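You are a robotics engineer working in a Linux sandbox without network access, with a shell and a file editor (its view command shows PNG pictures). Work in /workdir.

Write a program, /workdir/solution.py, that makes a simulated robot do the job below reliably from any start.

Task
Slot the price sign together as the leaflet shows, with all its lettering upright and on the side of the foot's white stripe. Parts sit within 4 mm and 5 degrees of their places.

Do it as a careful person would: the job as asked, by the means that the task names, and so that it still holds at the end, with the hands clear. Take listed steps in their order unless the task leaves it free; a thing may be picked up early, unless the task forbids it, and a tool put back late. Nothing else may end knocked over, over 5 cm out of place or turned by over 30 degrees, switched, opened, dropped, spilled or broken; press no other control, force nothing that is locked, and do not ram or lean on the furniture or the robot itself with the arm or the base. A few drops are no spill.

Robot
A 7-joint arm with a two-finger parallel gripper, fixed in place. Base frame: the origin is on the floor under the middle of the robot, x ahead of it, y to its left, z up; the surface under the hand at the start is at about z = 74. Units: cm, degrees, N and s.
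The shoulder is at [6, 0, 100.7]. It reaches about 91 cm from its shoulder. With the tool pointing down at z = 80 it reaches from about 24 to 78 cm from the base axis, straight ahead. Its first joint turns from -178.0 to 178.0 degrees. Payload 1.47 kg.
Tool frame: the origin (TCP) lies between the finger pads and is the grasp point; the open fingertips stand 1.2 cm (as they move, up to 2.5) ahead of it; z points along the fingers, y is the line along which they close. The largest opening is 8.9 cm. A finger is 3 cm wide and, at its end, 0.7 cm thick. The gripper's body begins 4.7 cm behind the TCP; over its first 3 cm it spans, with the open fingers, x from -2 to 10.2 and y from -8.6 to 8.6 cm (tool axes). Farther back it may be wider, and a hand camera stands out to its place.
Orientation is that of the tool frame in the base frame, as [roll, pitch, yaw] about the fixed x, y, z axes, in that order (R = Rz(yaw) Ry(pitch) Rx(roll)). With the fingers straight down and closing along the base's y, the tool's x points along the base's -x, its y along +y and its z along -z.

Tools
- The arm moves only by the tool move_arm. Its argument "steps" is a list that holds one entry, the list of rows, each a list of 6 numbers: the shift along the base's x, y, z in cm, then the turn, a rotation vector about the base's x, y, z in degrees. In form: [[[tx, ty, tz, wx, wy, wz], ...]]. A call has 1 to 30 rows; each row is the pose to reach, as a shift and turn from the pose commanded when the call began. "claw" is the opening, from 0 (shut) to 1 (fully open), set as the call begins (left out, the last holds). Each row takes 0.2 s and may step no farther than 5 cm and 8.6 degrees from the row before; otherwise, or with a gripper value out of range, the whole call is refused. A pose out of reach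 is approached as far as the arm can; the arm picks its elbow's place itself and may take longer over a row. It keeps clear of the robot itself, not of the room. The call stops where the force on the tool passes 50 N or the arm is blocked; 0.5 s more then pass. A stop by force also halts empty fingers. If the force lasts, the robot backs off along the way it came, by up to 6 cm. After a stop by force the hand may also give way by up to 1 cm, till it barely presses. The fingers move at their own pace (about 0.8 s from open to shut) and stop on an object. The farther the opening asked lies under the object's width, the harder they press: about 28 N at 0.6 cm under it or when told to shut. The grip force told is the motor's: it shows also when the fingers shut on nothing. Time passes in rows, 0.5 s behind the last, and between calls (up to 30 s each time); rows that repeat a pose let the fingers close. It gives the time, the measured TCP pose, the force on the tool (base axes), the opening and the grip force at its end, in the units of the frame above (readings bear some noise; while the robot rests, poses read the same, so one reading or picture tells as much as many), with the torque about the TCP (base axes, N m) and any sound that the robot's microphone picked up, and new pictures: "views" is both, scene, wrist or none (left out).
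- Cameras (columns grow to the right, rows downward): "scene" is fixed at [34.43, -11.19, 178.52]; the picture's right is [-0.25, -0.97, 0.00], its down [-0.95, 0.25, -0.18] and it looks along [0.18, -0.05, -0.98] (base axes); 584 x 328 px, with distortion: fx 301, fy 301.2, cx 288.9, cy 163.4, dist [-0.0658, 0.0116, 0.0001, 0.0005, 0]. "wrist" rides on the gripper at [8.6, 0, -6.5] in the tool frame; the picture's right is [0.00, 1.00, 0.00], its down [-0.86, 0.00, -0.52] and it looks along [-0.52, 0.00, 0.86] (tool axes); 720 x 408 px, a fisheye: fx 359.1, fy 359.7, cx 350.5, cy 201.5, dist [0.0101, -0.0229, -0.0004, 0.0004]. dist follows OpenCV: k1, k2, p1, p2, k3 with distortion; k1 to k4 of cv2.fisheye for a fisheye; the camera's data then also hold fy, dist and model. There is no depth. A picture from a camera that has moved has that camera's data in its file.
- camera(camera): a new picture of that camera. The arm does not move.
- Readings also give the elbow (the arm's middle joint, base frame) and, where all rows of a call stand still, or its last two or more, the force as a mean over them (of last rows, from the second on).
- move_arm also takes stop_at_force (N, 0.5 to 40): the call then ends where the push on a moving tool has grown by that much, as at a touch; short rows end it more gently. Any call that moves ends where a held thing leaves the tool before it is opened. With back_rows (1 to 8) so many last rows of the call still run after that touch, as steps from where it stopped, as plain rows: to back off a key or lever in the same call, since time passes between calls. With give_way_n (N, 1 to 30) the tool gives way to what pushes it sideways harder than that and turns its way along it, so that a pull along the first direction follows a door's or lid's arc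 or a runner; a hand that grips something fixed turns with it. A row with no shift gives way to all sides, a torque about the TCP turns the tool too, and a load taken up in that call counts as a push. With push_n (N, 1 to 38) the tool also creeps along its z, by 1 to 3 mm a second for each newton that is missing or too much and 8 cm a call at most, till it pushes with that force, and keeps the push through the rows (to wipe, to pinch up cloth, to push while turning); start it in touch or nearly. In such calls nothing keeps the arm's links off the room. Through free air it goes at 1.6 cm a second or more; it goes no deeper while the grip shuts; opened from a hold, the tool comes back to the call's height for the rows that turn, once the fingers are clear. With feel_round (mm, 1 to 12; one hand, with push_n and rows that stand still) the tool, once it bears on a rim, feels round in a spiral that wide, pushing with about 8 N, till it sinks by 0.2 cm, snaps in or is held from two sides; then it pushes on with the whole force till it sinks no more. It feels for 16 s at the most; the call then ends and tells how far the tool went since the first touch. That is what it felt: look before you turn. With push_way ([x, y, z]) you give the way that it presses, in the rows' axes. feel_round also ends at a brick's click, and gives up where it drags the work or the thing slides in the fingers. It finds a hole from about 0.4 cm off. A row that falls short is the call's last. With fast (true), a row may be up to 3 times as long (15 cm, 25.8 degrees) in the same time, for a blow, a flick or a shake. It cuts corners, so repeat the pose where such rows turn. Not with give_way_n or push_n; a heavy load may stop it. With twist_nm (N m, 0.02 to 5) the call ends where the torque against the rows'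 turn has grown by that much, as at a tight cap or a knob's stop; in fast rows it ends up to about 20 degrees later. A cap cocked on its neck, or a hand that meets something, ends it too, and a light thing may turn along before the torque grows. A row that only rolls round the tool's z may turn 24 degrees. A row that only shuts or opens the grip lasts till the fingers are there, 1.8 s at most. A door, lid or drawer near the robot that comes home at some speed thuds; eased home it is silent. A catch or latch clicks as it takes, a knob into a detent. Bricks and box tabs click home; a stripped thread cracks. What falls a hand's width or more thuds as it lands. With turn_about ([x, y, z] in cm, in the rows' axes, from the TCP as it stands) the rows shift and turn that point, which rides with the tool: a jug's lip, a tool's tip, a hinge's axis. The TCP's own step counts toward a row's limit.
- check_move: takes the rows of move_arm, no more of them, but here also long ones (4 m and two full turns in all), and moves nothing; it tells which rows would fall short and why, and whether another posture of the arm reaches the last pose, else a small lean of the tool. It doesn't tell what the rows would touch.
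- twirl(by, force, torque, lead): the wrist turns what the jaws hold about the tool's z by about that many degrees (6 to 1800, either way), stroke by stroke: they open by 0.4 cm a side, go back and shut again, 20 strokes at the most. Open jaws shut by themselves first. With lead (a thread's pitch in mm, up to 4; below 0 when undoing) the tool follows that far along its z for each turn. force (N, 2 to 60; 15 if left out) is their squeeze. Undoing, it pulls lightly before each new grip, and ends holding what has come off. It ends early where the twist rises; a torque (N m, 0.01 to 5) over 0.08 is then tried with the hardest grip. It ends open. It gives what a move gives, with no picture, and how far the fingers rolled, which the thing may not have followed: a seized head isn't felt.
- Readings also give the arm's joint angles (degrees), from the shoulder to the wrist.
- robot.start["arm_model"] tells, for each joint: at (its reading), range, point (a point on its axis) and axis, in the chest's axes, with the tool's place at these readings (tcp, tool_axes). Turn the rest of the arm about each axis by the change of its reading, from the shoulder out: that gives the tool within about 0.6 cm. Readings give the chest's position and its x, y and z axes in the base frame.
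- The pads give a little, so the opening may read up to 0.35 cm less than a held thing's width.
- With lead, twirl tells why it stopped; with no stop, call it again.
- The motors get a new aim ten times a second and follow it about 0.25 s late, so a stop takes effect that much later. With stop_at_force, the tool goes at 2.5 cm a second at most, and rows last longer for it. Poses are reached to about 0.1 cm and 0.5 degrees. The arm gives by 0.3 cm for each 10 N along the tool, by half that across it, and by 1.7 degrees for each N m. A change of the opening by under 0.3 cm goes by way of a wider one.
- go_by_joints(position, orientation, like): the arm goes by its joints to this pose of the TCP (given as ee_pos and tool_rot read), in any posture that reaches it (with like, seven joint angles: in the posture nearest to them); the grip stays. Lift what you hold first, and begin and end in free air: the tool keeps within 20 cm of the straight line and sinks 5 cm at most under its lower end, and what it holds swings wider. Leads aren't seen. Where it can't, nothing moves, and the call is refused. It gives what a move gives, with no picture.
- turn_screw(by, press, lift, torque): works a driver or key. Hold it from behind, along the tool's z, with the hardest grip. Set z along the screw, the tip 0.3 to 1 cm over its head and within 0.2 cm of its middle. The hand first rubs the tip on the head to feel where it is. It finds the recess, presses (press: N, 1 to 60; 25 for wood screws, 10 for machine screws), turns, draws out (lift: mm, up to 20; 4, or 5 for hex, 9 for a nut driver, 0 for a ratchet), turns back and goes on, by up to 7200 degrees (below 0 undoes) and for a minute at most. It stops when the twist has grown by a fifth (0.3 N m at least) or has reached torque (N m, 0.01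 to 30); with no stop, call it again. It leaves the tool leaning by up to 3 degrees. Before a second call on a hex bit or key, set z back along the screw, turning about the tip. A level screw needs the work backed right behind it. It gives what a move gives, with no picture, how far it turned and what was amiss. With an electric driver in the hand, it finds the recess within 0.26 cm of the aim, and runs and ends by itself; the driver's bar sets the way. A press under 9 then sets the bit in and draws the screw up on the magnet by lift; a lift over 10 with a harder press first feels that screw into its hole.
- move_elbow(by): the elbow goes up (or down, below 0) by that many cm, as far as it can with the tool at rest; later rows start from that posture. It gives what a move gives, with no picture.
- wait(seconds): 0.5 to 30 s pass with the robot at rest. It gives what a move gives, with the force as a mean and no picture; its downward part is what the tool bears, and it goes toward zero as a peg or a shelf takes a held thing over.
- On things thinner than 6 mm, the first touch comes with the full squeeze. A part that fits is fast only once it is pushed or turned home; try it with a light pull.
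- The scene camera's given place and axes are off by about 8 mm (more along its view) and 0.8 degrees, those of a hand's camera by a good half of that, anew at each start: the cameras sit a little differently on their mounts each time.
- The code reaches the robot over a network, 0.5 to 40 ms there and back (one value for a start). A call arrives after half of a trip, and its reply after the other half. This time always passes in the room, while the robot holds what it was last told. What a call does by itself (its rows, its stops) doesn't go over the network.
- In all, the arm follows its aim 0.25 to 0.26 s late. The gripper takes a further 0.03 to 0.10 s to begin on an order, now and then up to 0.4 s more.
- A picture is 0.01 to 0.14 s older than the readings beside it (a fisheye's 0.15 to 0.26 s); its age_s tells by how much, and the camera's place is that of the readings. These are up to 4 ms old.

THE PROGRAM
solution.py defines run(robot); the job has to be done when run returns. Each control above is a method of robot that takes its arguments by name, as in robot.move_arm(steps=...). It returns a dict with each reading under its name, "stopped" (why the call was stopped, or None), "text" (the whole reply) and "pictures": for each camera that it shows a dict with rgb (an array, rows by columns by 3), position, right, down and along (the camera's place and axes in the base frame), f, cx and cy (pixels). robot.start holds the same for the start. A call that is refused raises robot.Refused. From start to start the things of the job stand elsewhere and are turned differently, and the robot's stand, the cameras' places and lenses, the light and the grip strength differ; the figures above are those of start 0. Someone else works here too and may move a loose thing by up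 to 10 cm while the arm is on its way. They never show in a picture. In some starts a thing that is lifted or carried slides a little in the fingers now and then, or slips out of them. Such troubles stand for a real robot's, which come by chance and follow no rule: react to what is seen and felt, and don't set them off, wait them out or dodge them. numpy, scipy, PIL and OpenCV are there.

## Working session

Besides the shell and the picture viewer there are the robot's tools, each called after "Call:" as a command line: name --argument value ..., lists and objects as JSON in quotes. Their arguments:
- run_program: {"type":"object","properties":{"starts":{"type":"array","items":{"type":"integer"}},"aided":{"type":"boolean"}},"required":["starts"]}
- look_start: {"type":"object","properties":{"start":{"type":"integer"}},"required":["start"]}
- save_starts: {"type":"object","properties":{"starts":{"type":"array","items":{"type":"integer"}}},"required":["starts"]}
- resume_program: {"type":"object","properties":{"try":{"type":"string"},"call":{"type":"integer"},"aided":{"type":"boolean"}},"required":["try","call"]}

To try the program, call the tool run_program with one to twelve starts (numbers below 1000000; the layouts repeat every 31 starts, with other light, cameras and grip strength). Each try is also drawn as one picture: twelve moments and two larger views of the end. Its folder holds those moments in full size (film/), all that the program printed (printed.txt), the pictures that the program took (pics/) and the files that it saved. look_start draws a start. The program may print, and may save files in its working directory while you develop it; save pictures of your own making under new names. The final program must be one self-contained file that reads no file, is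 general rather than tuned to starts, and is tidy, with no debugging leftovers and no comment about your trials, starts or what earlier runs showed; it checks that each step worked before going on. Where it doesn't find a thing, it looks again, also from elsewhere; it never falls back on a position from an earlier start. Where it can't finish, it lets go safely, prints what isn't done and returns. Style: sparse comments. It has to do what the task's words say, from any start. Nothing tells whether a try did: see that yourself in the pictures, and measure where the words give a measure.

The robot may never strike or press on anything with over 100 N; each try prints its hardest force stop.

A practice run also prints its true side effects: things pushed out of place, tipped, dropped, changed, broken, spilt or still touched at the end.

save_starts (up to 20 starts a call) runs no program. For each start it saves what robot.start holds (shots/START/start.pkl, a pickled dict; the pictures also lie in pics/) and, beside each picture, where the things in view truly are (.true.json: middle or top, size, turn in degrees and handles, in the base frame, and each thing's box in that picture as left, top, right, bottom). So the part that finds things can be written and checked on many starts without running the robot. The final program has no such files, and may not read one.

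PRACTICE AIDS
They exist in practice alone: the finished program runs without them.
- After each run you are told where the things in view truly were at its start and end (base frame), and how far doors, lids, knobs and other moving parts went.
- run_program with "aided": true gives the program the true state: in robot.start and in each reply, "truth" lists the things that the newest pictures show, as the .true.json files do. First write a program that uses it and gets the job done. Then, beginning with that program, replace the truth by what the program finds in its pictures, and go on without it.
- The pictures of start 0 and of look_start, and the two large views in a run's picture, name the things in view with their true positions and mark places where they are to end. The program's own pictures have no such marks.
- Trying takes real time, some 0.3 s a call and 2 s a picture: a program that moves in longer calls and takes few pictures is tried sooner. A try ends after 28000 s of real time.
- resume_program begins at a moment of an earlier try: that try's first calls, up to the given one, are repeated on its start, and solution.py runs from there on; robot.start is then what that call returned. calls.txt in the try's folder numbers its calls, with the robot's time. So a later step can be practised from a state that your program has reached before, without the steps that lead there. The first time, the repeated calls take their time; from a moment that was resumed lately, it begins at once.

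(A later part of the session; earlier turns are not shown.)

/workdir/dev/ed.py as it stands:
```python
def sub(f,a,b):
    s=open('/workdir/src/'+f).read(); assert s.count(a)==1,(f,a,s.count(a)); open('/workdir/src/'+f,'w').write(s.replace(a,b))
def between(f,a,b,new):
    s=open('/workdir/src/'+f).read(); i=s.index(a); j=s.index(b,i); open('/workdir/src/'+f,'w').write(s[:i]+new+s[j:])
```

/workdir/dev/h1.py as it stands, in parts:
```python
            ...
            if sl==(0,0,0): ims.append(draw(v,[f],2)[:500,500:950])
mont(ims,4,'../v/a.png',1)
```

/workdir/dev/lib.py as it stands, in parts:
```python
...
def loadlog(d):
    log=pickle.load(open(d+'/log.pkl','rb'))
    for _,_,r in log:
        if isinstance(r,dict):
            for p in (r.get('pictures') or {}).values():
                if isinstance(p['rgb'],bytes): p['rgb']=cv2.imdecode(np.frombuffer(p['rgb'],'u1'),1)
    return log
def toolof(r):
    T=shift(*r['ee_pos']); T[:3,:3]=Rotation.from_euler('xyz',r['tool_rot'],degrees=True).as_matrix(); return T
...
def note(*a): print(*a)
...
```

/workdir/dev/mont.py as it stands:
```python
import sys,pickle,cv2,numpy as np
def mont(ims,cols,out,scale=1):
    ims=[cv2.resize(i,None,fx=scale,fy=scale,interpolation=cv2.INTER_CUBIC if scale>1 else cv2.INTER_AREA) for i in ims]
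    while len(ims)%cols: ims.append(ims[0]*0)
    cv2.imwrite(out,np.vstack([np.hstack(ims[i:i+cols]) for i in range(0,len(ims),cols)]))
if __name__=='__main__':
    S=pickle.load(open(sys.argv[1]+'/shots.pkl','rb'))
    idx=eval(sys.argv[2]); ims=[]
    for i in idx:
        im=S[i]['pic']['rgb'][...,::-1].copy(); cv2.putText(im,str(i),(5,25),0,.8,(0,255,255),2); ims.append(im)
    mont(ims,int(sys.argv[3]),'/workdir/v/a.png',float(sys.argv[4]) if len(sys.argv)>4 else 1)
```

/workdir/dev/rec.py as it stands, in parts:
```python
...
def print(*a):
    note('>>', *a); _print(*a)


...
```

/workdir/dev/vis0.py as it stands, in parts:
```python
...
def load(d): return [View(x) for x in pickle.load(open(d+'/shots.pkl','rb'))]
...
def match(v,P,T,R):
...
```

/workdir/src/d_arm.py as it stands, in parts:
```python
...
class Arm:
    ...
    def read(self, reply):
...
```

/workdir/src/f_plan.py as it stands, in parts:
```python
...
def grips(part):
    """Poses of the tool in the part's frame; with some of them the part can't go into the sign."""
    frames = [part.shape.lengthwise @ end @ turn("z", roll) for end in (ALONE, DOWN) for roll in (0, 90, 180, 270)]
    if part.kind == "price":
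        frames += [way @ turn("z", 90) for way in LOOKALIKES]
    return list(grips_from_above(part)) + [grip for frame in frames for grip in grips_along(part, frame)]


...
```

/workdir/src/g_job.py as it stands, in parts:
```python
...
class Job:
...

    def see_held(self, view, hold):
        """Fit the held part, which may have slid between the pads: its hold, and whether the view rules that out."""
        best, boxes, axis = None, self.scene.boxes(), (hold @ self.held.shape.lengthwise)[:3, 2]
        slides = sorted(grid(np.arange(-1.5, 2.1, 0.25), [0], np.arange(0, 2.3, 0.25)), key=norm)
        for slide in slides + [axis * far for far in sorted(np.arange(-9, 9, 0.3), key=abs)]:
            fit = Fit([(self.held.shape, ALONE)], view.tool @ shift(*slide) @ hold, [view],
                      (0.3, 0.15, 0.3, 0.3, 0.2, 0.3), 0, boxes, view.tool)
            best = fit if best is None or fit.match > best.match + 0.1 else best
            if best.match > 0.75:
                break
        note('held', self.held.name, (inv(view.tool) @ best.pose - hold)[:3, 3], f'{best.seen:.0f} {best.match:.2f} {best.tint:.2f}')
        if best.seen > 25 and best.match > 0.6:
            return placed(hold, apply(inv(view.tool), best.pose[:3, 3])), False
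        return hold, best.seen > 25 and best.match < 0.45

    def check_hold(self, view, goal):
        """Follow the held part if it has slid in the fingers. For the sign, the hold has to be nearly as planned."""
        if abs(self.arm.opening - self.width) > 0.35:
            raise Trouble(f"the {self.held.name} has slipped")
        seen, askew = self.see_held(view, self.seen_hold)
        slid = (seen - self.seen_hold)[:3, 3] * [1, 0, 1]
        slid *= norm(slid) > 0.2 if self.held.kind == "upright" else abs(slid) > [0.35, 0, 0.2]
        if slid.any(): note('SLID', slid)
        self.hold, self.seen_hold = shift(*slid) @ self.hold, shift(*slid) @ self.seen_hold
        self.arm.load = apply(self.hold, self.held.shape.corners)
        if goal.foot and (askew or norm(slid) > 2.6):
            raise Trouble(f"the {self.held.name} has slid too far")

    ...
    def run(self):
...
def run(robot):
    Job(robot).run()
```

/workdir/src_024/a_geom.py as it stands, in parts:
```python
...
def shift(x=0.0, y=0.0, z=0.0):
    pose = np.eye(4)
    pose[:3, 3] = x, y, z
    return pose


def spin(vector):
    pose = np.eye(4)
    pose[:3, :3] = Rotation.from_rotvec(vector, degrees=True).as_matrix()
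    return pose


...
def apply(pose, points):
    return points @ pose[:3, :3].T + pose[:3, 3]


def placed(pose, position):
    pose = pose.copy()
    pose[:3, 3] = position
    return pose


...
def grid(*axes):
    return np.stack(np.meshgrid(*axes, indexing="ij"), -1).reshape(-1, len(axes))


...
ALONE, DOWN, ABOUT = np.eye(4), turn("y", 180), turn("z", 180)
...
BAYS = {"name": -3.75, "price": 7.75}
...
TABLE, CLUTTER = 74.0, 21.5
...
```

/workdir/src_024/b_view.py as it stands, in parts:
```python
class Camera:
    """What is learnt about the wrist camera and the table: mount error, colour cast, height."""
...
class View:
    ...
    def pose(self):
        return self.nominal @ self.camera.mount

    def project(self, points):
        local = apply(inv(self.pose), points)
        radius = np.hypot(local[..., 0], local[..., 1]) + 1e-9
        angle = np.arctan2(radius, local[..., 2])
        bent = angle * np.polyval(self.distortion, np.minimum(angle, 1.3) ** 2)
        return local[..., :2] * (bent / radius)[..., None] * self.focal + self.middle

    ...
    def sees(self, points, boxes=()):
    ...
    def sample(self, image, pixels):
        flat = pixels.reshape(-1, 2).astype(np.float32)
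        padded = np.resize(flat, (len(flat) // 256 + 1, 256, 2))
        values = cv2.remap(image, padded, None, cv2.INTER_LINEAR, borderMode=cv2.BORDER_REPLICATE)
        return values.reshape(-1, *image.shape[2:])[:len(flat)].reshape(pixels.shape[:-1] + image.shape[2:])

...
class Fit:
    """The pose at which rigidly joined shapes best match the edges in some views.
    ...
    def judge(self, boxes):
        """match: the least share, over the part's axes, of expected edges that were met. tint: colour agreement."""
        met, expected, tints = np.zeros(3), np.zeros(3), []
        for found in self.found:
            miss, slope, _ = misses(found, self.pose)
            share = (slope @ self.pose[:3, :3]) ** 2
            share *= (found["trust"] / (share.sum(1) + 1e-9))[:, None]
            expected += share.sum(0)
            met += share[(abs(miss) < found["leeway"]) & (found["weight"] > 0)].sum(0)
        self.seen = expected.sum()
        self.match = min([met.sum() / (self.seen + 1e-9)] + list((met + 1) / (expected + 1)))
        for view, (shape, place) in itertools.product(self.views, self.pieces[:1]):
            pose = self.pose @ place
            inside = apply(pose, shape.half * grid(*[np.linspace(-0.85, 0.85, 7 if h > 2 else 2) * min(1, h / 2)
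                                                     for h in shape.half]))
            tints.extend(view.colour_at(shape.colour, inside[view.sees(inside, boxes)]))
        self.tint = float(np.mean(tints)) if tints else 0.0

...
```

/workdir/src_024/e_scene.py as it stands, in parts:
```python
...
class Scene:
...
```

View /workdir/v/a.png

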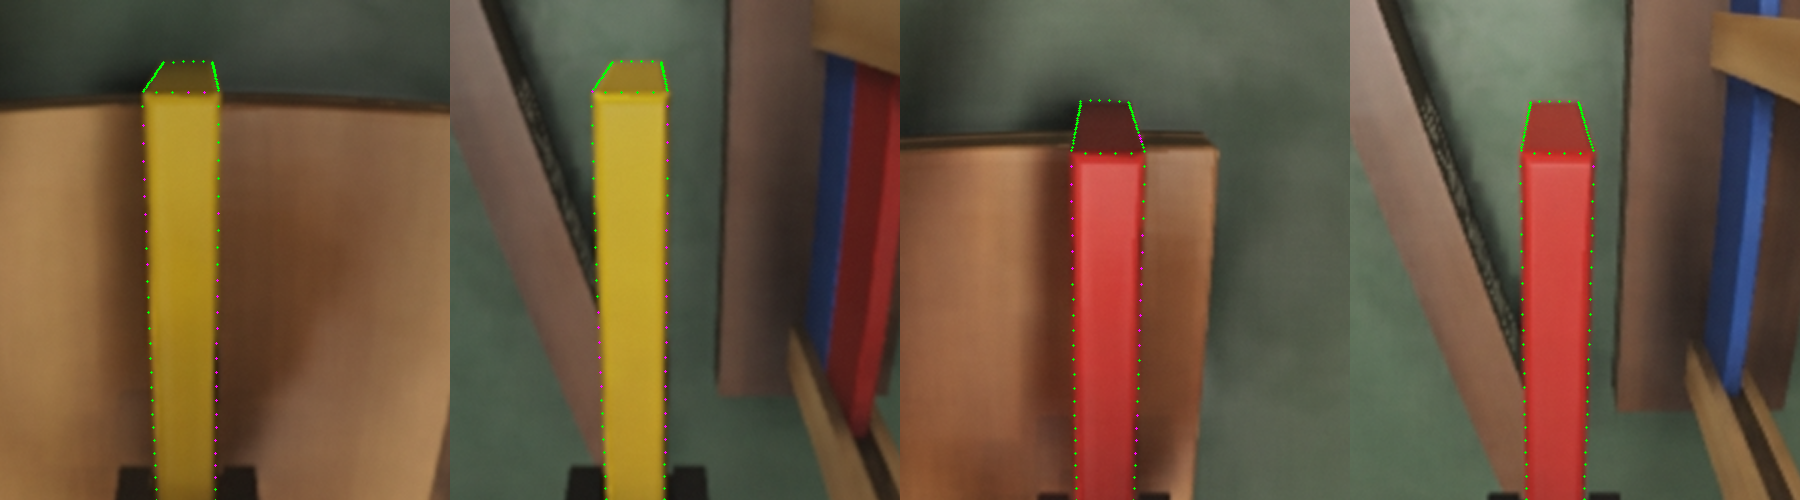

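```bash
cd /workdir; python - <<'E'
exec(open('dev/ed.py').read())
J='g_job.py'
sub('b_view.py','''        self.seen = expected.sum()
        self.match = min([met.sum() / (self.seen + 1e-9)] + list((met + 1) / (expected + 1)))
''','''        self.seen, self.met = expected.sum(), met.sum()
        self.match = min([self.met / (self.seen + 1e-9)] + list((met + 1) / (expected + 1)))
''')
between(J,'''    def see_held(self, view, hold):''','''    def check_hold''','''    def see_held(self, view, hold):
        """Fit the held part, which may have slid between the pads: its hold, and whether the view rules that out."""
        shape, boxes, fits = self.held.shape, self.scene.boxes(), []
        axis, reach = (hold @ shape.lengthwise)[:3, 2], shape.corners.max()
        slides = [*grid(np.arange(-1.5, 2.1, 0.25), [0], np.arange(0, 2.3, 0.25)), *np.outer(np.arange(-reach, reach, 0.3), axis)]
        for slide in sorted(slides, key=norm):
            fit = Fit([(shape, ALONE)], view.tool @ shift(*slide) @ hold, [view],
                      (0.3, 0.15, 0.3, 0.3, 0.2, 0.3), 0, boxes, view.tool)
            fits.append((fit.met - 2 * (fit.seen - fit.met) - 8 * min(norm(slide), 1.5), fit))
            if fit.match > 0.75 and norm(slide) < 1:
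                break
        best = max(fits, key=lambda option: option[0])[1]
        note('held', self.held.name, (inv(view.tool) @ best.pose - hold)[:3, 3], f'{best.seen:.0f} {best.met / (best.seen + 0.01):.2f} {best.match:.2f} {best.tint:.2f}')
        if best.seen > 25 and best.met > 0.75 * best.seen:
            return placed(hold, apply(inv(view.tool), best.pose[:3, 3])), False
        return hold, best.seen > 25 and best.met < 0.6 * best.seen

''')
E
cd dev; cat > h2.py <<'E'
from lib import *
import lib,re
from multiprocessing import Pool
class J: pass
def one(run):
    out=[]
    try: L=loadlog(run)
    except Exception: return out
    T=open(run+'/trace.txt').read().split('\n')
    cam=Camera(); sc=Scene(cam); V={}
    for n,(name,kw,r) in enumerate(L):
        if isinstance(r,dict) and 'wrist' in (r.get('pictures') or {}) and 'ee_pos' in r and n:
            V[n]=(r,)
    mk=lambda n: View(cam,V[n][0]['pictures']['wrist'],toolof(V[n][0]),V[n][0]['gripper_width'])
    v4=[mk(n) for n in sorted(V)[:4]]
    points = grid(np.arange(36.0, 78), np.arange(-55.0, 12), [TABLE])
    tones = np.vstack([view.sample(view.tones(), view.project(points[view.sees(points)])) for view in v4])
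    cam.cast = np.median(tones[tones[:, 0] < np.percentile(tones[:, 0], 60)], 0)
    arr=lambda s: np.array(s.split(),float)
    pic=None; notes=[]; lib.note=lambda *a: notes.append(a)
    for l in T:
        m=re.match(r'mount \[(.*?)\] \[(.*?)\] (.*)',l)
        if m: cam.mount=shift(*arr(m[1]))@spin(arr(m[2])); cam.table=float(m[3])
        m=re.match(r'   #(\d+) .* PIC',l)
        if m: pic=int(m[1])
        m=re.match(r'plan (.*?) [\d.]+ \[(.*?)\] \[(.*?)\]',l)
        if m:
            part=[p for p in sc.parts if p.name==m[1]][0]; z,p=arr(m[2]),arr(m[3])
            g=min(grips(part),key=lambda g: norm(g.pose[:3,2]-z)+norm(g.pose[:3,3]-p)); cands=[h for h in grips(part) if norm(h.pose[:3,2:]-g.pose[:3,2:])<.02]; seen=None
        m=re.match(r'held (.*?) \[(.*?)\] (.*)',l)
        if m and 'truth' in V[pic][0]:
            v=mk(pic); j=J(); j.held=part; j.scene=sc
            tr=[apply(inv(v.tool),np.array(t.get('middle',t.get('centre')))) for t in V[pic][0]['truth'] if part.name.split()[-1] in t['name'] and (part.kind not in BAYS or part.name==t['name']) and 'rest' not in t['name']]
            if not tr: continue
            tr=min(tr,key=norm)
            if seen is None: hold=min((inv(h.pose) for h in cands),key=lambda h: norm(h[:3,3]-tr)); seen=hold
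            new,askew=Job.see_held(j,v,seen)
            out.append((run[8:],pic,part.name,tr-hold[:3,3],new[:3,3]-hold[:3,3],askew,notes[-1][-1],m[2]+' '+m[3])); seen=new
    return out
if __name__=='__main__':
    runs=sorted(r for a in sys.argv[1:] for r in glob.glob('../runs/'+a))
    with Pool(2) as p: R=[x for r in p.imap(one,runs) for x in r]
    pickle.dump(R,open('h2.pkl','wb')); print(len(R))
    for r in R:
        e=(r[4]-r[3])[[0,2]]
        if abs(e).max()>.5 or r[5] or float(r[6].split()[1])<.8: print(*r)
E
python - <<'E'
from lib import *
L=loadlog('../runs/027_start33'); print(L[266][2].get('truth')[:3])
E
```

```text
[{'name': 'sign foot', 'centre': [67.7, -18.1, 75.4], 'size': [29.0, 9.0, 2.8], 'yaw': 89.0, 'tilt': 0, 'foot_top_z': [74.0, 76.8]}, {'name': 'grooved upright', 'centre': [67.9, -6.7, 83.8], 'size': [2.4, 2.2, 17.8], 'yaw': -91.0, 'tilt': 0, 'foot_top_z': [74.9, 92.7]}, {'name': 'grooved upright', 'centre': [67.8, -14.1, 83.8], 'size': [2.4, 2.2, 17.8], 'yaw': 89.0, 'tilt': 0, 'foot_top_z': [74.9, 92.7]}]
```

```bash
cd /workdir/dev; export OMP_NUM_THREADS=1; time python h2.py '027_*' '024_*' '023_*' 2>&1 | cut -c1-220
```

```text
852
023_start10 295 blue name slat [-0.13  0.02 -0.15] [-0.29  0.01  0.45] False 104 0.95 0.95 0.81 -0.26  0.01  0.51 104 0.97 0.81
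023_start10 301 blue name slat [ 0.93 -0.01  1.76] [-0.66  0.02  3.66] False 140 0.97 0.29 1.00 1.89 0.08 1.57 107 1.00 0.99
023_start17 88 upright [ 0.06 -0.01  0.28] [-0.61  0.02  0.29] False 100 0.99 0.93 1.00 -0.94  0.06  0.58 100 0.93 1.00
023_start17 122 upright [5.5  0.01 0.93] [3.91 0.23 4.92] True 77 0.51 0.08 0.95 1.58 0.14 0.41 69 0.51 0.89
023_start17 514 header [ 0.16  0.02 -0.08] [ 0.    0.02 -0.09] False 49 0.78 0.78 1.00  0.   -0.01 -0.02 49 0.80 1.00
023_start18 198 blue price slat [-0.12  0.05  0.06] [0. 0. 0.] True 26 0.58 0.57 0.98 -0.42  0.04  0.16 104 0.59 0.98
023_start18 203 blue price slat [-0.17  0.02  0.08] [0. 0. 0.] True 104 0.60 0.53 1.00 -0.06 -0.    0.1  104 0.53 1.00
023_start20 47 upright [1.03 0.06 1.19] [0.01 0.06 0.36] False 84 0.74 0.39 1.00 0.98 0.02 1.08 79 0.89 1.00
023_start21 349 red price slat [-0.13 -0.03 -0.2 ] [ 0.26 -0.01  0.42] False 38 0.78 0.17 0.14 -0.15  0.03 -0.03 32 0.66 0.12
023_start21 512 header [-0.16 -0.04 -0.02] [-0.18  0.    0.04] False 80 0.76 0.76 0.85 -0.02  0.01  0.02 80 0.76 0.86
023_start23 238 yellow name slat [-0.05  0.01 -0.14] [-0.32 -0.05  0.53] False 79 1.00 1.00 0.61 -0.2  -0.05  0.55 79 1.00 0.61
023_start23 244 yellow name slat [-0.04  0.   -0.1 ] [-0.37 -0.03  0.74] False 80 0.90 0.90 0.51 -0.04  0.02  0.2  80 0.91 0.51
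023_start23 273 yellow name slat [-0.12  0.05 -0.1 ] [-0.4  -0.04  0.69] False 84 1.00 1.00 0.82 -0.01  0.    0.29 84 1.00 0.82
023_start27 323 red price slat [-0.02 -0.02 -0.07] [0. 0. 0.] False 124 0.71 0.68 0.85 -0.02  0.04  0.03 97 0.68 0.91
024_start33 360 header [ 0.37 -0.06  0.49] [-0.03 -0.    0.03] False 74 0.77 0.77 0.96 -0.14 -0.03  0.14 72 0.78 0.96
024_start33 413 header [0.14 0.03 0.66] [-0.12  0.05  0.12] False 61 0.97 0.97 0.99 -0.15  0.05  0.15 62 1.00 0.98
024_start36 191 blue price slat [ 0.03 -0.04 -0.04] [0. 0. 0.] True 35 0.48 0.14 0.00  0.2  -0.01 -0.19 48 0.95 0.88
024_start37 211 red price slat [-0.04  0.11  0.36] [0. 0. 0.] True 26 0.37 0.37 0.82 -1.92 -0.06 -3.03 58 0.48 0.58
024_start37 216 red price slat [-0.    0.13  0.39] [0. 0. 0.] False 104 0.62 0.53 0.69  0.56 -0.03  0.01 104 0.49 0.67
024_start38 346 header [-0.08 -0.03 -0.04] [-0.    0.07  0.02] False 50 0.78 0.78 0.94  0.    0.07 -0.05 50 0.78 0.94
024_start39 162 red price slat [-0.02 -0.04 -0.07] [0. 0. 0.] False 92 0.72 0.17 0.92 -0.1   0.06  0.02 97 0.62 0.94
024_start39 303 header [-0.04  0.02  0.11] [0.   0.04 0.03] False 59 0.76 0.76 0.97 -0.    0.04 -0.06 59 0.75 0.97
024_start39 307 header [-0.    0.03  0.02] [-0.1   0.05  0.05] False 61 0.75 0.75 0.94 -0.    0.01  0.01 59 0.78 0.94
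027_start13 164 blue price slat [ 0.08  0.02 -0.05] [0. 0. 0.] False 35 0.64 0.13 0.00 -0.    0.04 -0.   58 0.93 0.98
027_start13 205 blue price slat [ 0.04 -0.05  0.03] [0. 0. 0.] False 104 0.72 0.69 0.98 -0.12 -0.05  0.06 104 0.69 0.98
027_start8 311 red price slat [0.25 0.02 0.09] [0. 0. 0.] False 125 0.74 0.69 0.93 -0.02  0.03  0.06 98 0.66 0.98
real	2m32.530s
user	4m41.687s
sys	0m10.828s
```

```bash
cd /workdir/dev; cat > h3.py <<'E'
from lib import *
ims=[]
for a in sys.argv[1:]:
    run,n=a.split(':'); L=loadlog('../runs/'+run); im=L[int(n)][2]['pictures']['wrist']['rgb'][...,::-1].copy(); cv2.putText(im,a,(5,25),0,.8,(0,255,255),2); ims.append(im)
mont(ims,3,'../v/a.png',.85)
E
python h3.py 023_start10:295 023_start10:301 023_start20:47 023_start17:122 024_start36:191 024_start37:211 024_start37:216 023_start18:198 023_start18:203; grep -n -B12 -A6 "#47 " ../runs/023_start20/trace.txt | cut -c1-160
```

```text
50-  push [-1.69  0.9   4.62]
51-   #40 125.2 move [62.52, -29.4, 86.09] [-179.6, 45.1, 178.4] [-12, 26, -17, 112, 92, 23, 72] F [0.9, -0.4, 2.2] w 2.41   
52-   #41 126.2 move [62.49, -29.41, 86.07] [-179.8, 45.1, 178.2] [-13, 26, -17, 112, 92, 23, 72] F [1.6, -0.9, -0.5] w 2.41  stopped in row 3: the force on the
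53-lower [-0.   -0.06  1.49] [ 1.6 -0.9 -0.5] True
54-   #42 127.6 move [62.46, -29.39, 86.06] [-179.6, 45.3, 178.4] [-13, 26, -17, 112, 93, 23, 72] F [0.81, -0.52, 3.76] w 2.41   
55-  push [ 0.81 -0.52  3.76]
56-   #43 128.5 move [62.49, -29.4, 86.07] [-179.7, 45.2, 178.3] [-13, 26, -17, 112, 92, 23, 72] F [-0.3, 0.1, 3.3] w 2.41   
57-   #44 129.6 move [62.51, -29.4, 86.07] [-179.8, 45.1, 178.3] [-13, 26, -17, 112, 92, 23, 72] F [-0.1, 0.5, 1.0] w 2.41  stopped in row 3: the force on the t
58-lower [ 0.02 -0.05  1.49] [-0.1  0.5  1. ] True
59-   #45 131.0 move [62.52, -29.41, 86.06] [-179.8, 45.2, 178.3] [-13, 26, -17, 112, 92, 24, 72] F [-1.3, 0.86, 4.68] w 2.41   
60-  push [-1.3   0.86  4.68]
61-   #46 131.9 move [62.49, -29.39, 86.06] [-179.7, 45.3, 178.3] [-13, 26, -17, 112, 93, 23, 72] F [0.9, -0.5, 0.7] w 2.41   
62:   #47 133.0 move [62.48, -29.38, 86.06] [-179.7, 45.3, 178.3] [-13, 26, -17, 112, 93, 23, 72] F [1.62, -0.77, 2.28] w 2.41 PIC  
63-held upright [0.98 0.02 1.08] 79 0.89 1.00
64-SLID [0.98 0.   1.08]
65-   #48 136.3 move [62.4, -29.33, 85.97] [180.0, 44.9, 178.1] [-13, 26, -17, 112, 92, 23, 73] F [0.23, -0.36, 0.54] w 4.84   
66-   #49 137.5 move [62.31, -29.27, 89.94] [-180.0, 44.8, 178.1] [-11, 21, -18, 113, 83, 23, 82] F [-0.4, 0.0, -1.1] w 4.84   
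67-   #50 139.7 move [62.4, -29.32, 99.04] [-180.0, 44.8, 178.0] [-7, 12, -23, 113, 62, 26, 102] F [0.4, 0.4, 0.1] w 8.84   
68-   #51 141.5 go_b [54.71, -22.21, 102.83] [179.8, 9.3, -157.1] [-14, 6, -14, 101, 9, 67, 125] F [0.1, 0.3, 0.0] w 8.84   
```

View /workdir/v/a.png

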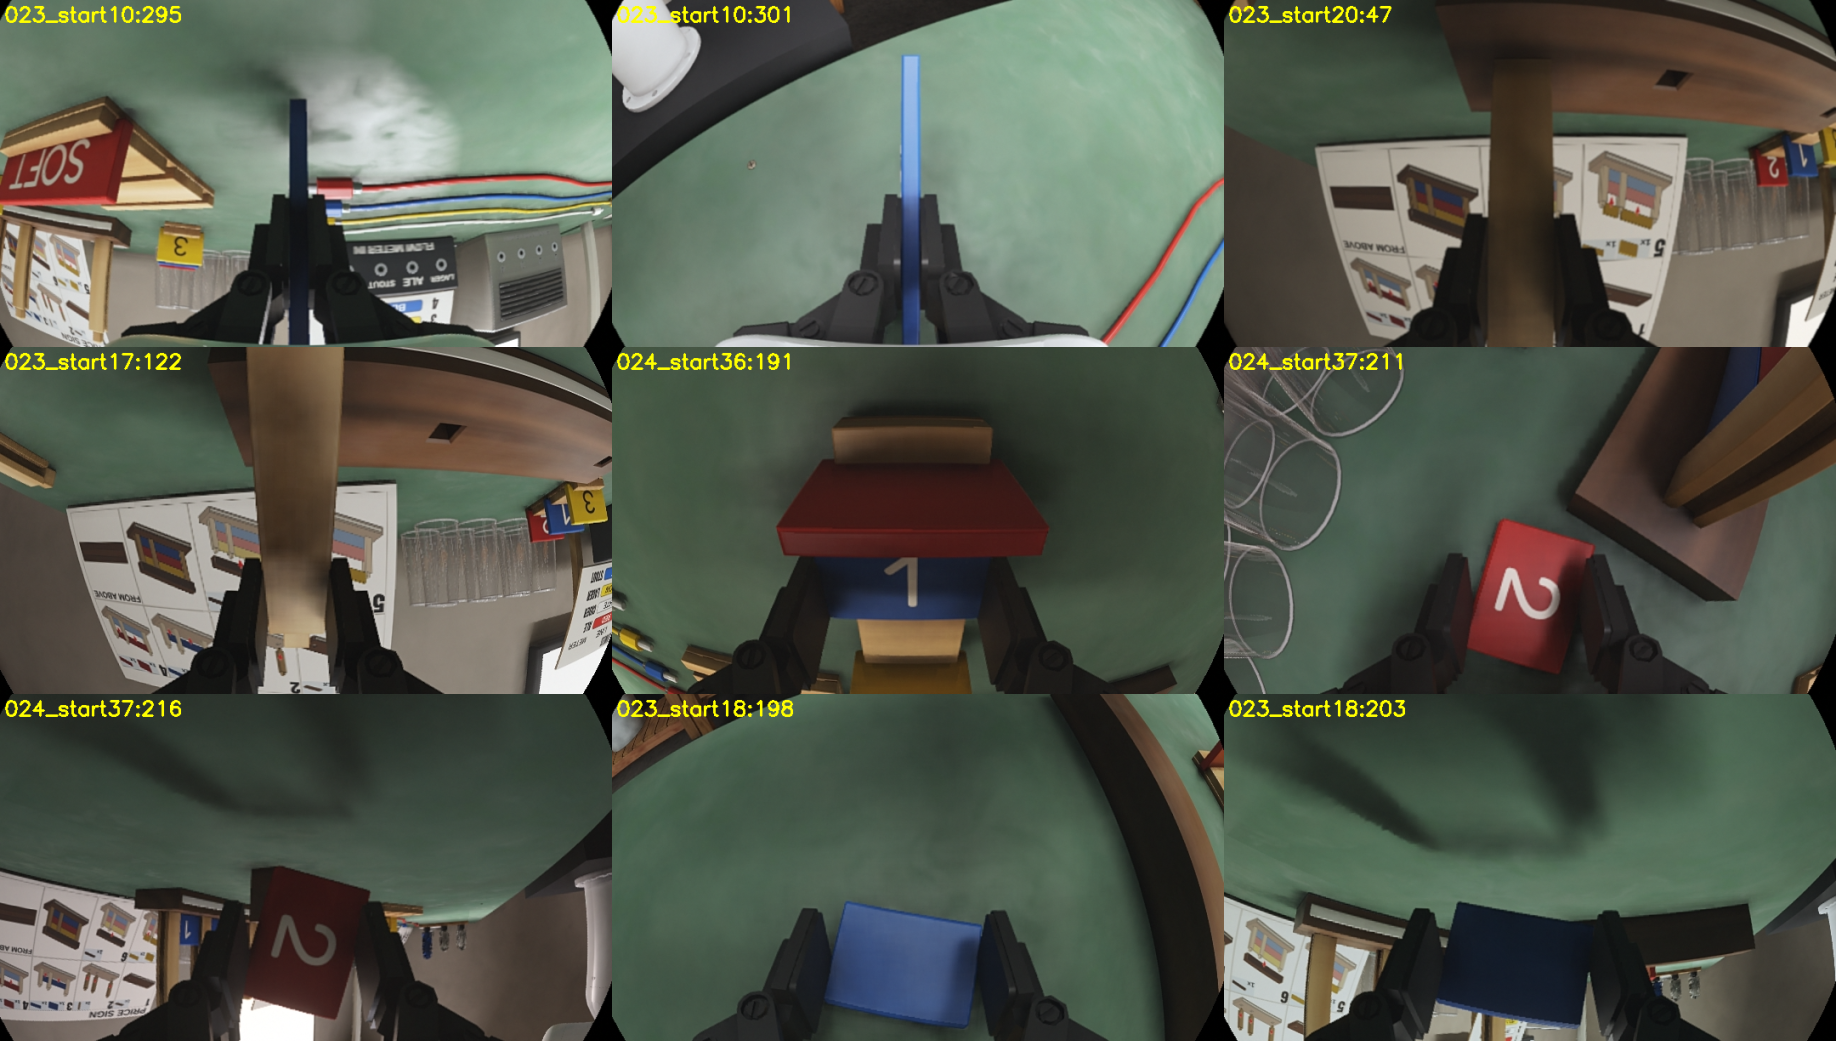

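```bash
cd /workdir; python - <<'E'
exec(open('dev/ed.py').read())
J='g_job.py'
sub(J,'''            fits.append((fit.met - 2 * (fit.seen - fit.met) - 8 * min(norm(slide), 1.5), fit))
''','''            fits.append((fit.met / (fit.seen + 4) - 0.03 * np.sqrt(norm(slide)), fit))
''')
E
cd dev; cp h2.pkl h2_a.pkl; export OMP_NUM_THREADS=1; time python h2.py '027_*' '024_*' '023_*' '022_*' '021_*' 2>&1 | cut -c1-220
```

```text
1215
021_start0 134 blue name slat [ 0.25 -0.01 -0.22] [-0.23  0.15  1.19] False 89 0.97 0.97 0.99 -0.35  0.04  1.16 91 1.00 0.98
021_start11 231 blue price slat [ 0.3  -0.02 -0.16] [-0.01  0.07  0.35] False 39 1.00 1.00 1.00 -0.11  0.07  0.15 39 1.00 1.00
021_start11 367 header [-0.05 -0.   -0.09] [-0.1  -0.01 -0.02] False 54 0.78 0.78 0.98  0.   -0.02 -0.06 53 0.81 0.98
021_start3 221 yellow name slat [ 0.53 -0.01 -0.09] [0.41 0.06 0.5 ] False 170 0.95 0.32 0.79 -0.02  0.06  0.5  170 0.32 0.80
021_start3 262 header [-0.05  0.02 -0.09] [ 0.    0.05 -0.06] False 57 0.75 0.75 0.86 -0.    0.05 -0.05 58 0.72 0.86
021_start3 335 header [ 0.15 -0.01 -0.11] [ 0.    0.04 -0.  ] False 58 0.79 0.79 0.87 -0.    0.04 -0.05 57 0.81 0.87
022_start16 326 yellow name slat [-1.13  0.01  1.41] [-0.32  0.01  1.51] False 102 0.88 0.81 0.42 -0.39  0.    1.77 122 0.81 0.43
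022_start22 147 header [-0.1  -0.05  0.  ] [ 0.01  0.01 -0.04] False 52 0.77 0.77 0.98  0.    0.01 -0.05 53 0.79 0.98
022_start8 234 red price slat [0.03 0.01 0.15] [0. 0. 0.] False 90 0.74 0.17 0.98 -0.06  0.    0.08 115 0.59 0.96
023_start10 295 blue name slat [-0.13  0.02 -0.15] [-0.29  0.01  0.45] False 104 0.95 0.95 0.81 -0.26  0.01  0.51 104 0.97 0.81
023_start10 301 blue name slat [ 0.93 -0.01  1.76] [1.61 0.09 2.02] False 108 1.00 1.00 0.99 1.89 0.08 1.57 107 1.00 0.99
023_start17 88 upright [ 0.06 -0.01  0.28] [-0.61  0.02  0.29] False 100 0.99 0.93 1.00 -0.94  0.06  0.58 100 0.93 1.00
023_start17 122 upright [5.5  0.01 0.93] [3.9  0.23 4.92] True 77 0.51 0.08 0.95 1.58 0.14 0.41 69 0.51 0.89
023_start17 514 header [ 0.16  0.02 -0.08] [ 0.    0.02 -0.09] False 49 0.78 0.78 1.00  0.   -0.01 -0.02 49 0.80 1.00
023_start18 198 blue price slat [-0.12  0.05  0.06] [0. 0. 0.] False 85 0.61 0.54 0.97 -0.42  0.04  0.16 104 0.59 0.98
023_start18 203 blue price slat [-0.17  0.02  0.08] [0. 0. 0.] True 104 0.60 0.53 1.00 -0.06 -0.    0.1  104 0.53 1.00
023_start20 47 upright [1.03 0.06 1.19] [0.01 0.06 0.36] False 84 0.74 0.39 1.00 0.98 0.02 1.08 79 0.89 1.00
023_start21 349 red price slat [-0.13 -0.03 -0.2 ] [ 0.26 -0.01  0.42] False 38 0.78 0.17 0.14 -0.15  0.03 -0.03 32 0.66 0.12
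023_start21 512 header [-0.16 -0.04 -0.02] [-0.18  0.    0.04] False 80 0.76 0.76 0.85 -0.02  0.01  0.02 80 0.76 0.86
023_start23 238 yellow name slat [-0.05  0.01 -0.14] [-0.32 -0.05  0.53] False 79 1.00 1.00 0.61 -0.2  -0.05  0.55 79 1.00 0.61
023_start23 244 yellow name slat [-0.04  0.   -0.1 ] [-0.37 -0.03  0.74] False 80 0.90 0.90 0.51 -0.04  0.02  0.2  80 0.91 0.51
023_start23 273 yellow name slat [-0.12  0.05 -0.1 ] [-0.4  -0.04  0.69] False 84 1.00 1.00 0.82 -0.01  0.    0.29 84 1.00 0.82
023_start27 323 red price slat [-0.02 -0.02 -0.07] [0. 0. 0.] False 88 0.73 0.15 0.95 -0.02  0.04  0.03 97 0.68 0.91
024_start17 353 yellow price slat [0.22 0.01 0.5 ] [-0.01  0.05  1.1 ] False 93 1.00 1.00 0.88 -0.14 -0.01  1.08 93 1.00 0.87
024_start33 360 header [ 0.37 -0.06  0.49] [-0.03 -0.    0.03] False 74 0.77 0.77 0.96 -0.14 -0.03  0.14 72 0.78 0.96
024_start33 413 header [0.14 0.03 0.66] [-0.12  0.05  0.12] False 61 0.97 0.97 0.99 -0.15  0.05  0.15 62 1.00 0.98
024_start36 191 blue price slat [ 0.03 -0.04 -0.04] [0. 0. 0.] True 140 0.54 0.32 0.69  0.2  -0.01 -0.19 48 0.95 0.88
024_start37 211 red price slat [-0.04  0.11  0.36] [0. 0. 0.] True 71 0.46 0.46 0.56 -1.92 -0.06 -3.03 58 0.48 0.58
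024_start37 216 red price slat [-0.    0.13  0.39] [0. 0. 0.] False 104 0.62 0.53 0.69  0.56 -0.03  0.01 104 0.49 0.67
024_start38 346 header [-0.08 -0.03 -0.04] [-0.    0.07  0.02] False 50 0.78 0.78 0.94  0.    0.07 -0.05 50 0.78 0.94
024_start39 162 red price slat [-0.02 -0.04 -0.07] [0. 0. 0.] False 89 0.72 0.16 0.92 -0.1   0.06  0.02 97 0.62 0.94
024_start39 303 header [-0.04  0.02  0.11] [0.   0.04 0.03] False 59 0.76 0.76 0.97 -0.    0.04 -0.06 59 0.75 0.97
024_start39 307 header [-0.    0.03  0.02] [0.   0.04 0.03] False 59 0.75 0.75 0.94 -0.    0.01  0.01 59 0.78 0.94
027_start13 164 blue price slat [ 0.08  0.02 -0.05] [0. 0. 0.] False 115 0.63 0.14 0.00 -0.    0.04 -0.   58 0.93 0.98
027_start13 205 blue price slat [ 0.04 -0.05  0.03] [0. 0. 0.] False 104 0.72 0.69 0.98 -0.12 -0.05  0.06 104 0.69 0.98
027_start8 311 red price slat [0.25 0.02 0.09] [0. 0. 0.] False 125 0.74 0.69 0.93 -0.02  0.03  0.06 98 0.66 0.98
real	3m0.942s
user	5m35.519s
sys	0m15.115s
```

```bash
cd /workdir/dev; python - <<'E'
import pickle,numpy as np
np.set_printoptions(precision=2,suppress=True,linewidth=170)
R=pickle.load(open('h2.pkl','rb'))
for r in R:
    if r[0]=='027_start5' and r[2]=='upright': print(*r)
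E
grep -n -A40 "plan upright 4.06" ../runs/027_start5/trace.txt | cut -c1-170; python - <<'E'
from lib import *
L=loadlog('../runs/027_start5')
for n in range(150,262):
    r=L[n][2]
    if r.get('pictures'): print(n,r['ee_pos'],r['tool_rot'],[(t['centre'],t['yaw'],t['tilt']) for t in r['truth'] if 'upright' in t['name'] or 'foot' in t['name']])
E
```

```text
027_start5 21 upright [ 0.12 -0.01 -0.04] [0.05 0.04 0.06] False 94 0.96 0.95 1.00 -0.02  0.04  0.07 94 0.95 1.00
027_start5 25 upright [0.11 0.02 0.01] [0.1  0.03 0.05] False 94 0.97 0.96 1.00  0.04 -0.01 -0.   94 0.96 1.00
027_start5 39 upright [-0.04  0.03  0.1 ] [-0.08  0.04  0.19] False 94 1.00 1.00 1.00 -0.    0.04  0.06 94 1.00 1.00
027_start5 142 upright [ 0.03 -0.03 -0.08] [-0.05  0.01  0.04] False 101 0.96 0.95 1.00 0.05 0.02 0.1  96 0.96 1.00
027_start5 146 upright [ 0.02 -0.02  0.31] [0.02 0.03 0.34] False 97 1.00 1.00 1.00 0.05 0.01 0.35 96 1.00 1.00
027_start5 157 upright [0.03 0.   0.26] [-0.01  0.05  0.4 ] False 96 1.00 1.00 1.00 -0.03  0.04  0.05 96 1.00 1.00
027_start5 160 upright [-0.05  0.02  0.26] [-0.02  0.03  0.37] False 97 0.99 0.99 1.00 -0.    0.02 -0.01 97 1.00 1.00
027_start5 171 upright [-0.04 -0.01  0.31] [-0.01  0.05  0.38] False 97 1.00 1.00 1.00 -0.03  0.03  0.04 96 1.00 1.00
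027_start5 174 upright [-0.05 -0.05  0.33] [0.01 0.03 0.35] False 97 0.99 0.99 1.00 -0.01  0.01 -0.01 97 0.99 1.00
027_start5 185 upright [0.01 0.02 0.28] [-0.    0.05  0.37] False 96 0.98 0.98 1.00 -0.02  0.03  0.02 96 0.98 1.00
027_start5 188 upright [ 0.04 -0.04  0.29] [-0.02  0.05  0.4 ] False 97 1.00 1.00 1.00 -0.04  0.03  0.05 96 1.00 1.00
027_start5 199 upright [-0.03 -0.04  0.25] [0.01 0.05 0.35] False 95 0.98 0.98 1.00  0.01  0.03 -0.02 91 0.99 1.00
027_start5 202 upright [-0.01  0.04  0.27] [-0.    0.03  0.36] False 97 0.99 0.99 1.00 -0.02  0.01  0.01 97 0.98 1.00
027_start5 216 upright [0.05 0.01 0.26] [0.02 0.05 0.35] False 96 0.99 0.99 1.00  0.    0.03 -0.   96 1.00 1.00
027_start5 219 upright [ 0.05 -0.04  0.29] [-0.01  0.03  0.37] False 97 0.99 0.99 1.00 -0.03  0.01  0.02 97 0.99 1.00
027_start5 239 upright [-0.03  0.03  0.28] [-0.    0.04  0.36] False 96 0.91 0.70 1.00 -0.02  0.02  0.03 89 0.95 1.00
027_start5 247 upright [0.04 0.03 0.23] [-0.02  0.01  0.46] False 99 1.00 1.00 1.00 -0.04 -0.    0.1  99 1.00 1.00
027_start5 288 upright [ 0.15  0.02 -0.01] [-0.02  0.02  0.15] False 93 1.00 1.00 1.00 -0.19  0.03  0.2  91 1.00 1.00
027_start5 293 upright [ 0.17 -0.01 -0.04] [-0.01  0.02 -0.09] False 90 0.89 0.88 1.00  0.01 -0.   -0.23 90 0.88 1.00
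027_start5 318 upright [-0.06  0.01  0.29] [-0.15  0.04  0.32] False 97 0.99 0.99 1.00 -0.11  0.04  0.31 97 0.99 1.00
027_start5 323 upright [-0.03 -0.04  0.29] [-0.13  0.03  0.31] False 97 0.91 0.89 0.99  0.01 -0.01 -0.01 97 0.89 0.99
172:plan upright 4.06 [ 0.   -0.71  0.71] [-0.    1.89 -0.7 ] [-0. 18. -0.] 5.000000000000002 [ -51.7    38.56   14.59  106.91   69.19   32.81 -123.32]
173-   #138 470.7 go_b [59.07, -31.17, 97.81] [179.9, -45.1, 22.3] [-48, 16, 8, 106, 53, 48, -96] F [-0.1, 0.1, 0.6] w 8.88   
174-   #139 476.8 move [59.02, -30.89, 84.91] [179.9, -45.1, 21.8] [-49, 27, 11, 109, 64, 37, -113] F [-0.03, -0.08, 0.02] w 4.98 PIC  
175-hover [ 0.02 -0.02  0.  ] 0.1111735833360036
176-   #140 478.8 move [59.09, -31.16, 80.92] [-180.0, -45.1, 22.3] [-49, 33, 11, 108, 67, 36, -118] F [0.4, -0.1, -0.5] w 4.98   
177-   #141 480.9 move [59.17, -31.18, 76.86] [-180.0, -45.1, 22.3] [-50, 38, 12, 106, 70, 33, -123] F [-0.1, 0.3, -0.3] w 4.98   
178-   #142 482.3 move [59.19, -31.18, 76.91] [180.0, -45.2, 22.3] [-50, 38, 12, 106, 70, 33, -123] F [-0.01, 0.09, 0.79] w 2.41 PIC  
179-held upright [0.05 0.02 0.1 ] 96 0.96 1.00
180-   #143 483.3 move [59.01, -31.15, 78.44] [-180.0, -45.1, 22.3] [-50, 36, 12, 107, 68, 34, -121] F [0.2, -0.5, 0.4] w 2.41   
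181-   #144 485.2 move [59.02, -31.22, 98.84] [-180.0, -45.0, 22.3] [-48, 15, 7, 105, 52, 49, -95] F [0.3, 0.2, -0.5] w 2.41   
182-   #145 490.4 go_b [44.13, -16.0, 105.47] [-179.8, 44.6, 179.7] [-33, -38, 4, 152, 43, 33, 121] F [-0.5, 0.5, -0.7] w 2.41   
183-   #146 497.9 move [44.21, -15.87, 89.15] [-179.8, 44.6, 179.8] [-10, -16, -10, 155, 101, 11, 62] F [0.08, 0.18, -0.54] w 2.41 PIC  
184-held upright [0.05 0.01 0.35] 96 1.00 1.00
185-SLID [0.05 0.   0.35]
186-sign [ 0.08 -0.05  0.    0.    0.   -0.01] 311 0.76 0.95
187-   #147 500.3 move [51.89, -15.93, 87.14] [-179.8, 44.6, 179.7] [-9, 1, -7, 140, 113, 12, 54] F [-0.6, 0.6, 0.3] w 2.41   
188-   #148 501.3 move [51.86, -15.94, 87.14] [-179.8, 44.6, 179.8] [-9, 1, -7, 140, 113, 12, 53] F [-0.7, -0.4, 0.3] w 2.41  stopped in row 2: the force on the tool chan
189-lower [-0.07  0.08  2.54] [-0.7 -0.4  0.3] True
190-   #149 502.6 move [51.87, -15.93, 87.11] [-179.8, 44.8, 179.8] [-9, 1, -7, 140, 114, 12, 53] F [-2.46, 0.8, 5.77] w 2.41   
191-  push [-2.46  0.8   5.77]
192-   #150 503.6 move [51.83, -15.92, 87.12] [-179.8, 44.9, 179.8] [-9, 1, -7, 140, 114, 12, 52] F [1.1, 0.9, 1.7] w 2.41   
193-   #151 504.5 move [51.79, -15.94, 87.11] [-179.8, 45.0, 179.8] [-9, 1, -7, 140, 114, 13, 52] F [-1.0, -0.4, 1.2] w 2.41  stopped in row 2: the force on the tool chan
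194-lower [-0.14  0.08  2.51] [-1.  -0.4  1.2] True
195-   #152 505.8 move [51.8, -15.94, 87.09] [-179.7, 45.2, -180.0] [-9, 1, -8, 140, 115, 13, 51] F [-1.77, 0.54, 5.79] w 2.41   
196-  push [-1.77  0.54  5.79]
197-   #153 506.8 move [51.78, -15.94, 87.09] [-179.7, 45.4, 180.0] [-9, 1, -8, 140, 115, 13, 51] F [1.8, -0.1, 3.5] w 2.41   
198-   #154 507.8 move [51.73, -15.95, 87.11] [-179.7, 45.1, -180.0] [-9, 1, -7, 140, 114, 13, 52] F [-0.3, 0.0, 0.9] w 2.41  stopped in row 3: the force on the tool chan
199-lower [-0.2   0.07  2.51] [-0.3  0.   0.9] True
200-   #155 509.1 move [51.7, -15.97, 87.08] [-179.7, 45.5, 179.9] [-9, 1, -8, 140, 116, 13, 51] F [-0.44, 0.42, 4.42] w 2.41   
201-  push [-0.44  0.42  4.42]
202-   #156 510.1 move [51.75, -15.99, 87.1] [-179.8, 45.2, 179.9] [-9, 1, -8, 140, 114, 13, 52] F [-0.1, -0.5, 2.9] w 2.41   
203-   #157 511.2 move [51.74, -15.99, 87.1] [-179.8, 45.2, 179.8] [-9, 1, -8, 140, 114, 13, 52] F [0.34, 0.06, 2.57] w 2.41 PIC  
204-held upright [-0.03  0.04  0.05] 96 1.00 1.00
205-   #158 513.0 move [51.67, -16.0, 87.83] [-179.9, 44.9, 179.8] [-9, 0, -7, 141, 111, 12, 56] F [-0.07, -0.25, -0.51] w 2.41   
206-   #159 513.8 move [51.71, -15.88, 88.03] [-179.9, 44.9, 179.8] [-9, 0, -7, 141, 110, 12, 56] F [0.1, -0.8, -0.6] w 2.41   
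207-   #160 515.5 move [43.79, -15.91, 89.35] [-179.9, 44.9, 179.8] [-10, -17, -10, 156, 99, 12, 63] F [-0.59, -0.26, -0.38] w 2.41 PIC  
208-held upright [-0.    0.02 -0.01] 97 1.00 1.00
209-sign [ 0.12 -0.01  0.    0.    0.    0.15] 314 0.80 0.94
210-   #161 517.9 move [52.03, -15.96, 87.15] [-179.9, 44.9, 179.8] [-9, 1, -7, 140, 113, 13, 53] F [0.0, 0.9, -1.2] w 2.41   
211-   #162 518.9 move [52.03, -16.04, 87.12] [-179.9, 44.9, 179.8] [-9, 1, -7, 140, 114, 13, 53] F [-0.5, -1.3, -0.2] w 2.41  stopped in row 2: the force on the tool cha
212-lower [-0.02 -0.    2.52] [-0.5 -1.3 -0.2] True
157 [51.74, -15.99, 87.1] [-179.8, 45.2, 179.8] [([54.1, -12.0, 75.4], -90.0, 0), ([53.8, -16.0, 86.2], 90.0, 2), ([54.0, -23.6, 83.8], 88.0, 0), ([56.1, -16.3, 78.0], -34.0, 90)]
160 [43.79, -15.91, 89.35] [-179.9, 44.9, 179.8] [([54.1, -12.0, 75.4], -90.0, 0), ([45.9, -15.9, 88.5], 90.0, 2), ([54.0, -23.6, 83.8], 88.0, 0), ([56.1, -16.3, 78.0], -46.0, 90)]
171 [51.85, -15.97, 87.08] [-179.6, 45.4, 179.9] [([54.1, -12.0, 75.4], -90.0, 0), ([54.0, -16.0, 86.2], 90.0, 1), ([54.0, -23.6, 83.8], 89.0, 0), ([56.3, -16.4, 78.0], -38.0, 90)]
174 [43.94, -16.14, 89.6] [-179.8, 44.8, 179.9] [([54.1, -12.0, 75.4], -90.0, 0), ([46.1, -16.2, 88.7], 90.0, 2), ([54.0, -23.6, 83.8], 89.0, 0), ([56.3, -16.4, 78.0], -180.0, 90)]
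185 [52.21, -15.91, 87.1] [-179.6, 45.3, 180.0] [([54.1, -12.0, 75.4], -90.0, 0), ([54.3, -15.9, 86.2], 90.0, 2), ([54.0, -23.6, 83.8], 89.0, 0), ([56.5, -16.5, 78.0], -39.0, 90)]
188 [43.93, -15.95, 89.13] [-179.7, 45.0, 179.9] [([54.1, -12.0, 75.4], -90.0, 0), ([46.0, -16.0, 88.2], 90.0, 2), ([54.0, -23.6, 83.8], 89.0, 0), ([56.5, -16.5, 78.0], 171.0, 90)]
199 [51.51, -15.95, 86.56] [-179.8, 45.0, 180.0] [([54.1, -12.0, 75.4], -90.0, 0), ([53.6, -16.0, 85.7], 90.0, 2), ([54.0, -23.6, 83.8], 89.0, 0), ([56.7, -16.6, 78.0], 108.0, 90)]
202 [44.01, -15.94, 89.39] [179.9, 44.7, 179.9] [([54.1, -12.0, 75.4], -90.0, 0), ([46.1, -15.9, 88.5], 90.0, 3), ([54.0, -23.6, 83.8], 89.0, 0), ([56.7, -16.6, 78.0], 147.0, 90)]
216 [51.86, -16.39, 87.12] [-179.9, 44.9, 179.6] [([54.1, -12.0, 75.4], -90.0, 0), ([53.9, -16.4, 86.2], 90.0, 3), ([54.1, -23.6, 83.8], 89.0, 0), ([56.7, -16.6, 78.0], -40.0, 90)]
219 [44.04, -16.05, 89.65] [-180.0, 44.7, 179.6] [([54.1, -12.0, 75.4], -90.0, 0), ([46.1, -16.1, 88.7], 90.0, 3), ([54.1, -23.6, 83.8], 89.0, 0), ([56.7, -16.6, 78.0], 142.0, 90)]
239 [52.09, -15.92, 85.98] [-179.9, 45.0, 179.9] [([54.0, -12.0, 75.4], -91.0, 0), ([54.2, -15.9, 85.1], 90.0, 2), ([53.9, -23.5, 83.8], 89.0, 0), ([57.0, -16.9, 78.0], 147.0, 90)]
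247 [38.8, -43.93, 80.03] [-179.8, -45.2, 179.8] [([54.0, -12.0, 75.4], -91.0, 0), ([37.9, -43.9, 78.0], 90.0, 92), ([53.9, -23.5, 83.8], 89.0, 0), ([57.0, -16.9, 78.0], 148.0, 90)]
253 [55.96, 13.97, 108.01] [179.7, -31.0, 0.2] [([54.0, -12.0, 75.4], -91.0, 0), ([38.0, -44.0, 75.1], 90.0, 90), ([53.9, -23.5, 83.8], 89.0, 0), ([57.0, -16.9, 78.0], 148.0, 90)]
255 [54.0, -34.05, 107.99] [-179.8, -30.9, -0.2] [([54.0, -12.0, 75.4], -91.0, 0), ([38.0, -44.0, 75.1], 90.0, 90), ([53.9, -23.5, 83.8], 89.0, 0), ([57.0, -16.9, 78.0], 148.0, 90)]
257 [55.01, -27.43, 99.47] [-179.9, 0.1, -89.7] [([54.0, -12.0, 75.4], -91.0, 0), ([38.0, -44.0, 75.1], 90.0, 90), ([53.9, -23.5, 83.8], 89.0, 0), ([57.0, -16.9, 78.0], 148.0, 90)]
259 [47.05, 1.9, 99.46] [-179.8, 0.1, 69.8] [([54.0, -12.0, 75.4], -91.0, 0), ([38.0, -44.0, 75.1], 90.0, 90), ([53.9, -23.5, 83.8], 89.0, 0), ([57.0, -16.9, 78.0], 148.0, 90)]
261 [62.32, -22.68, 97.94] [179.9, 1.0, -77.4] [([54.0, -12.0, 75.4], -91.0, 0), ([38.0, -44.0, 75.1], 90.0, 90), ([53.9, -23.5, 83.8], 89.0, 0), ([57.0, -16.9, 78.0], 148.0, 90)]
```

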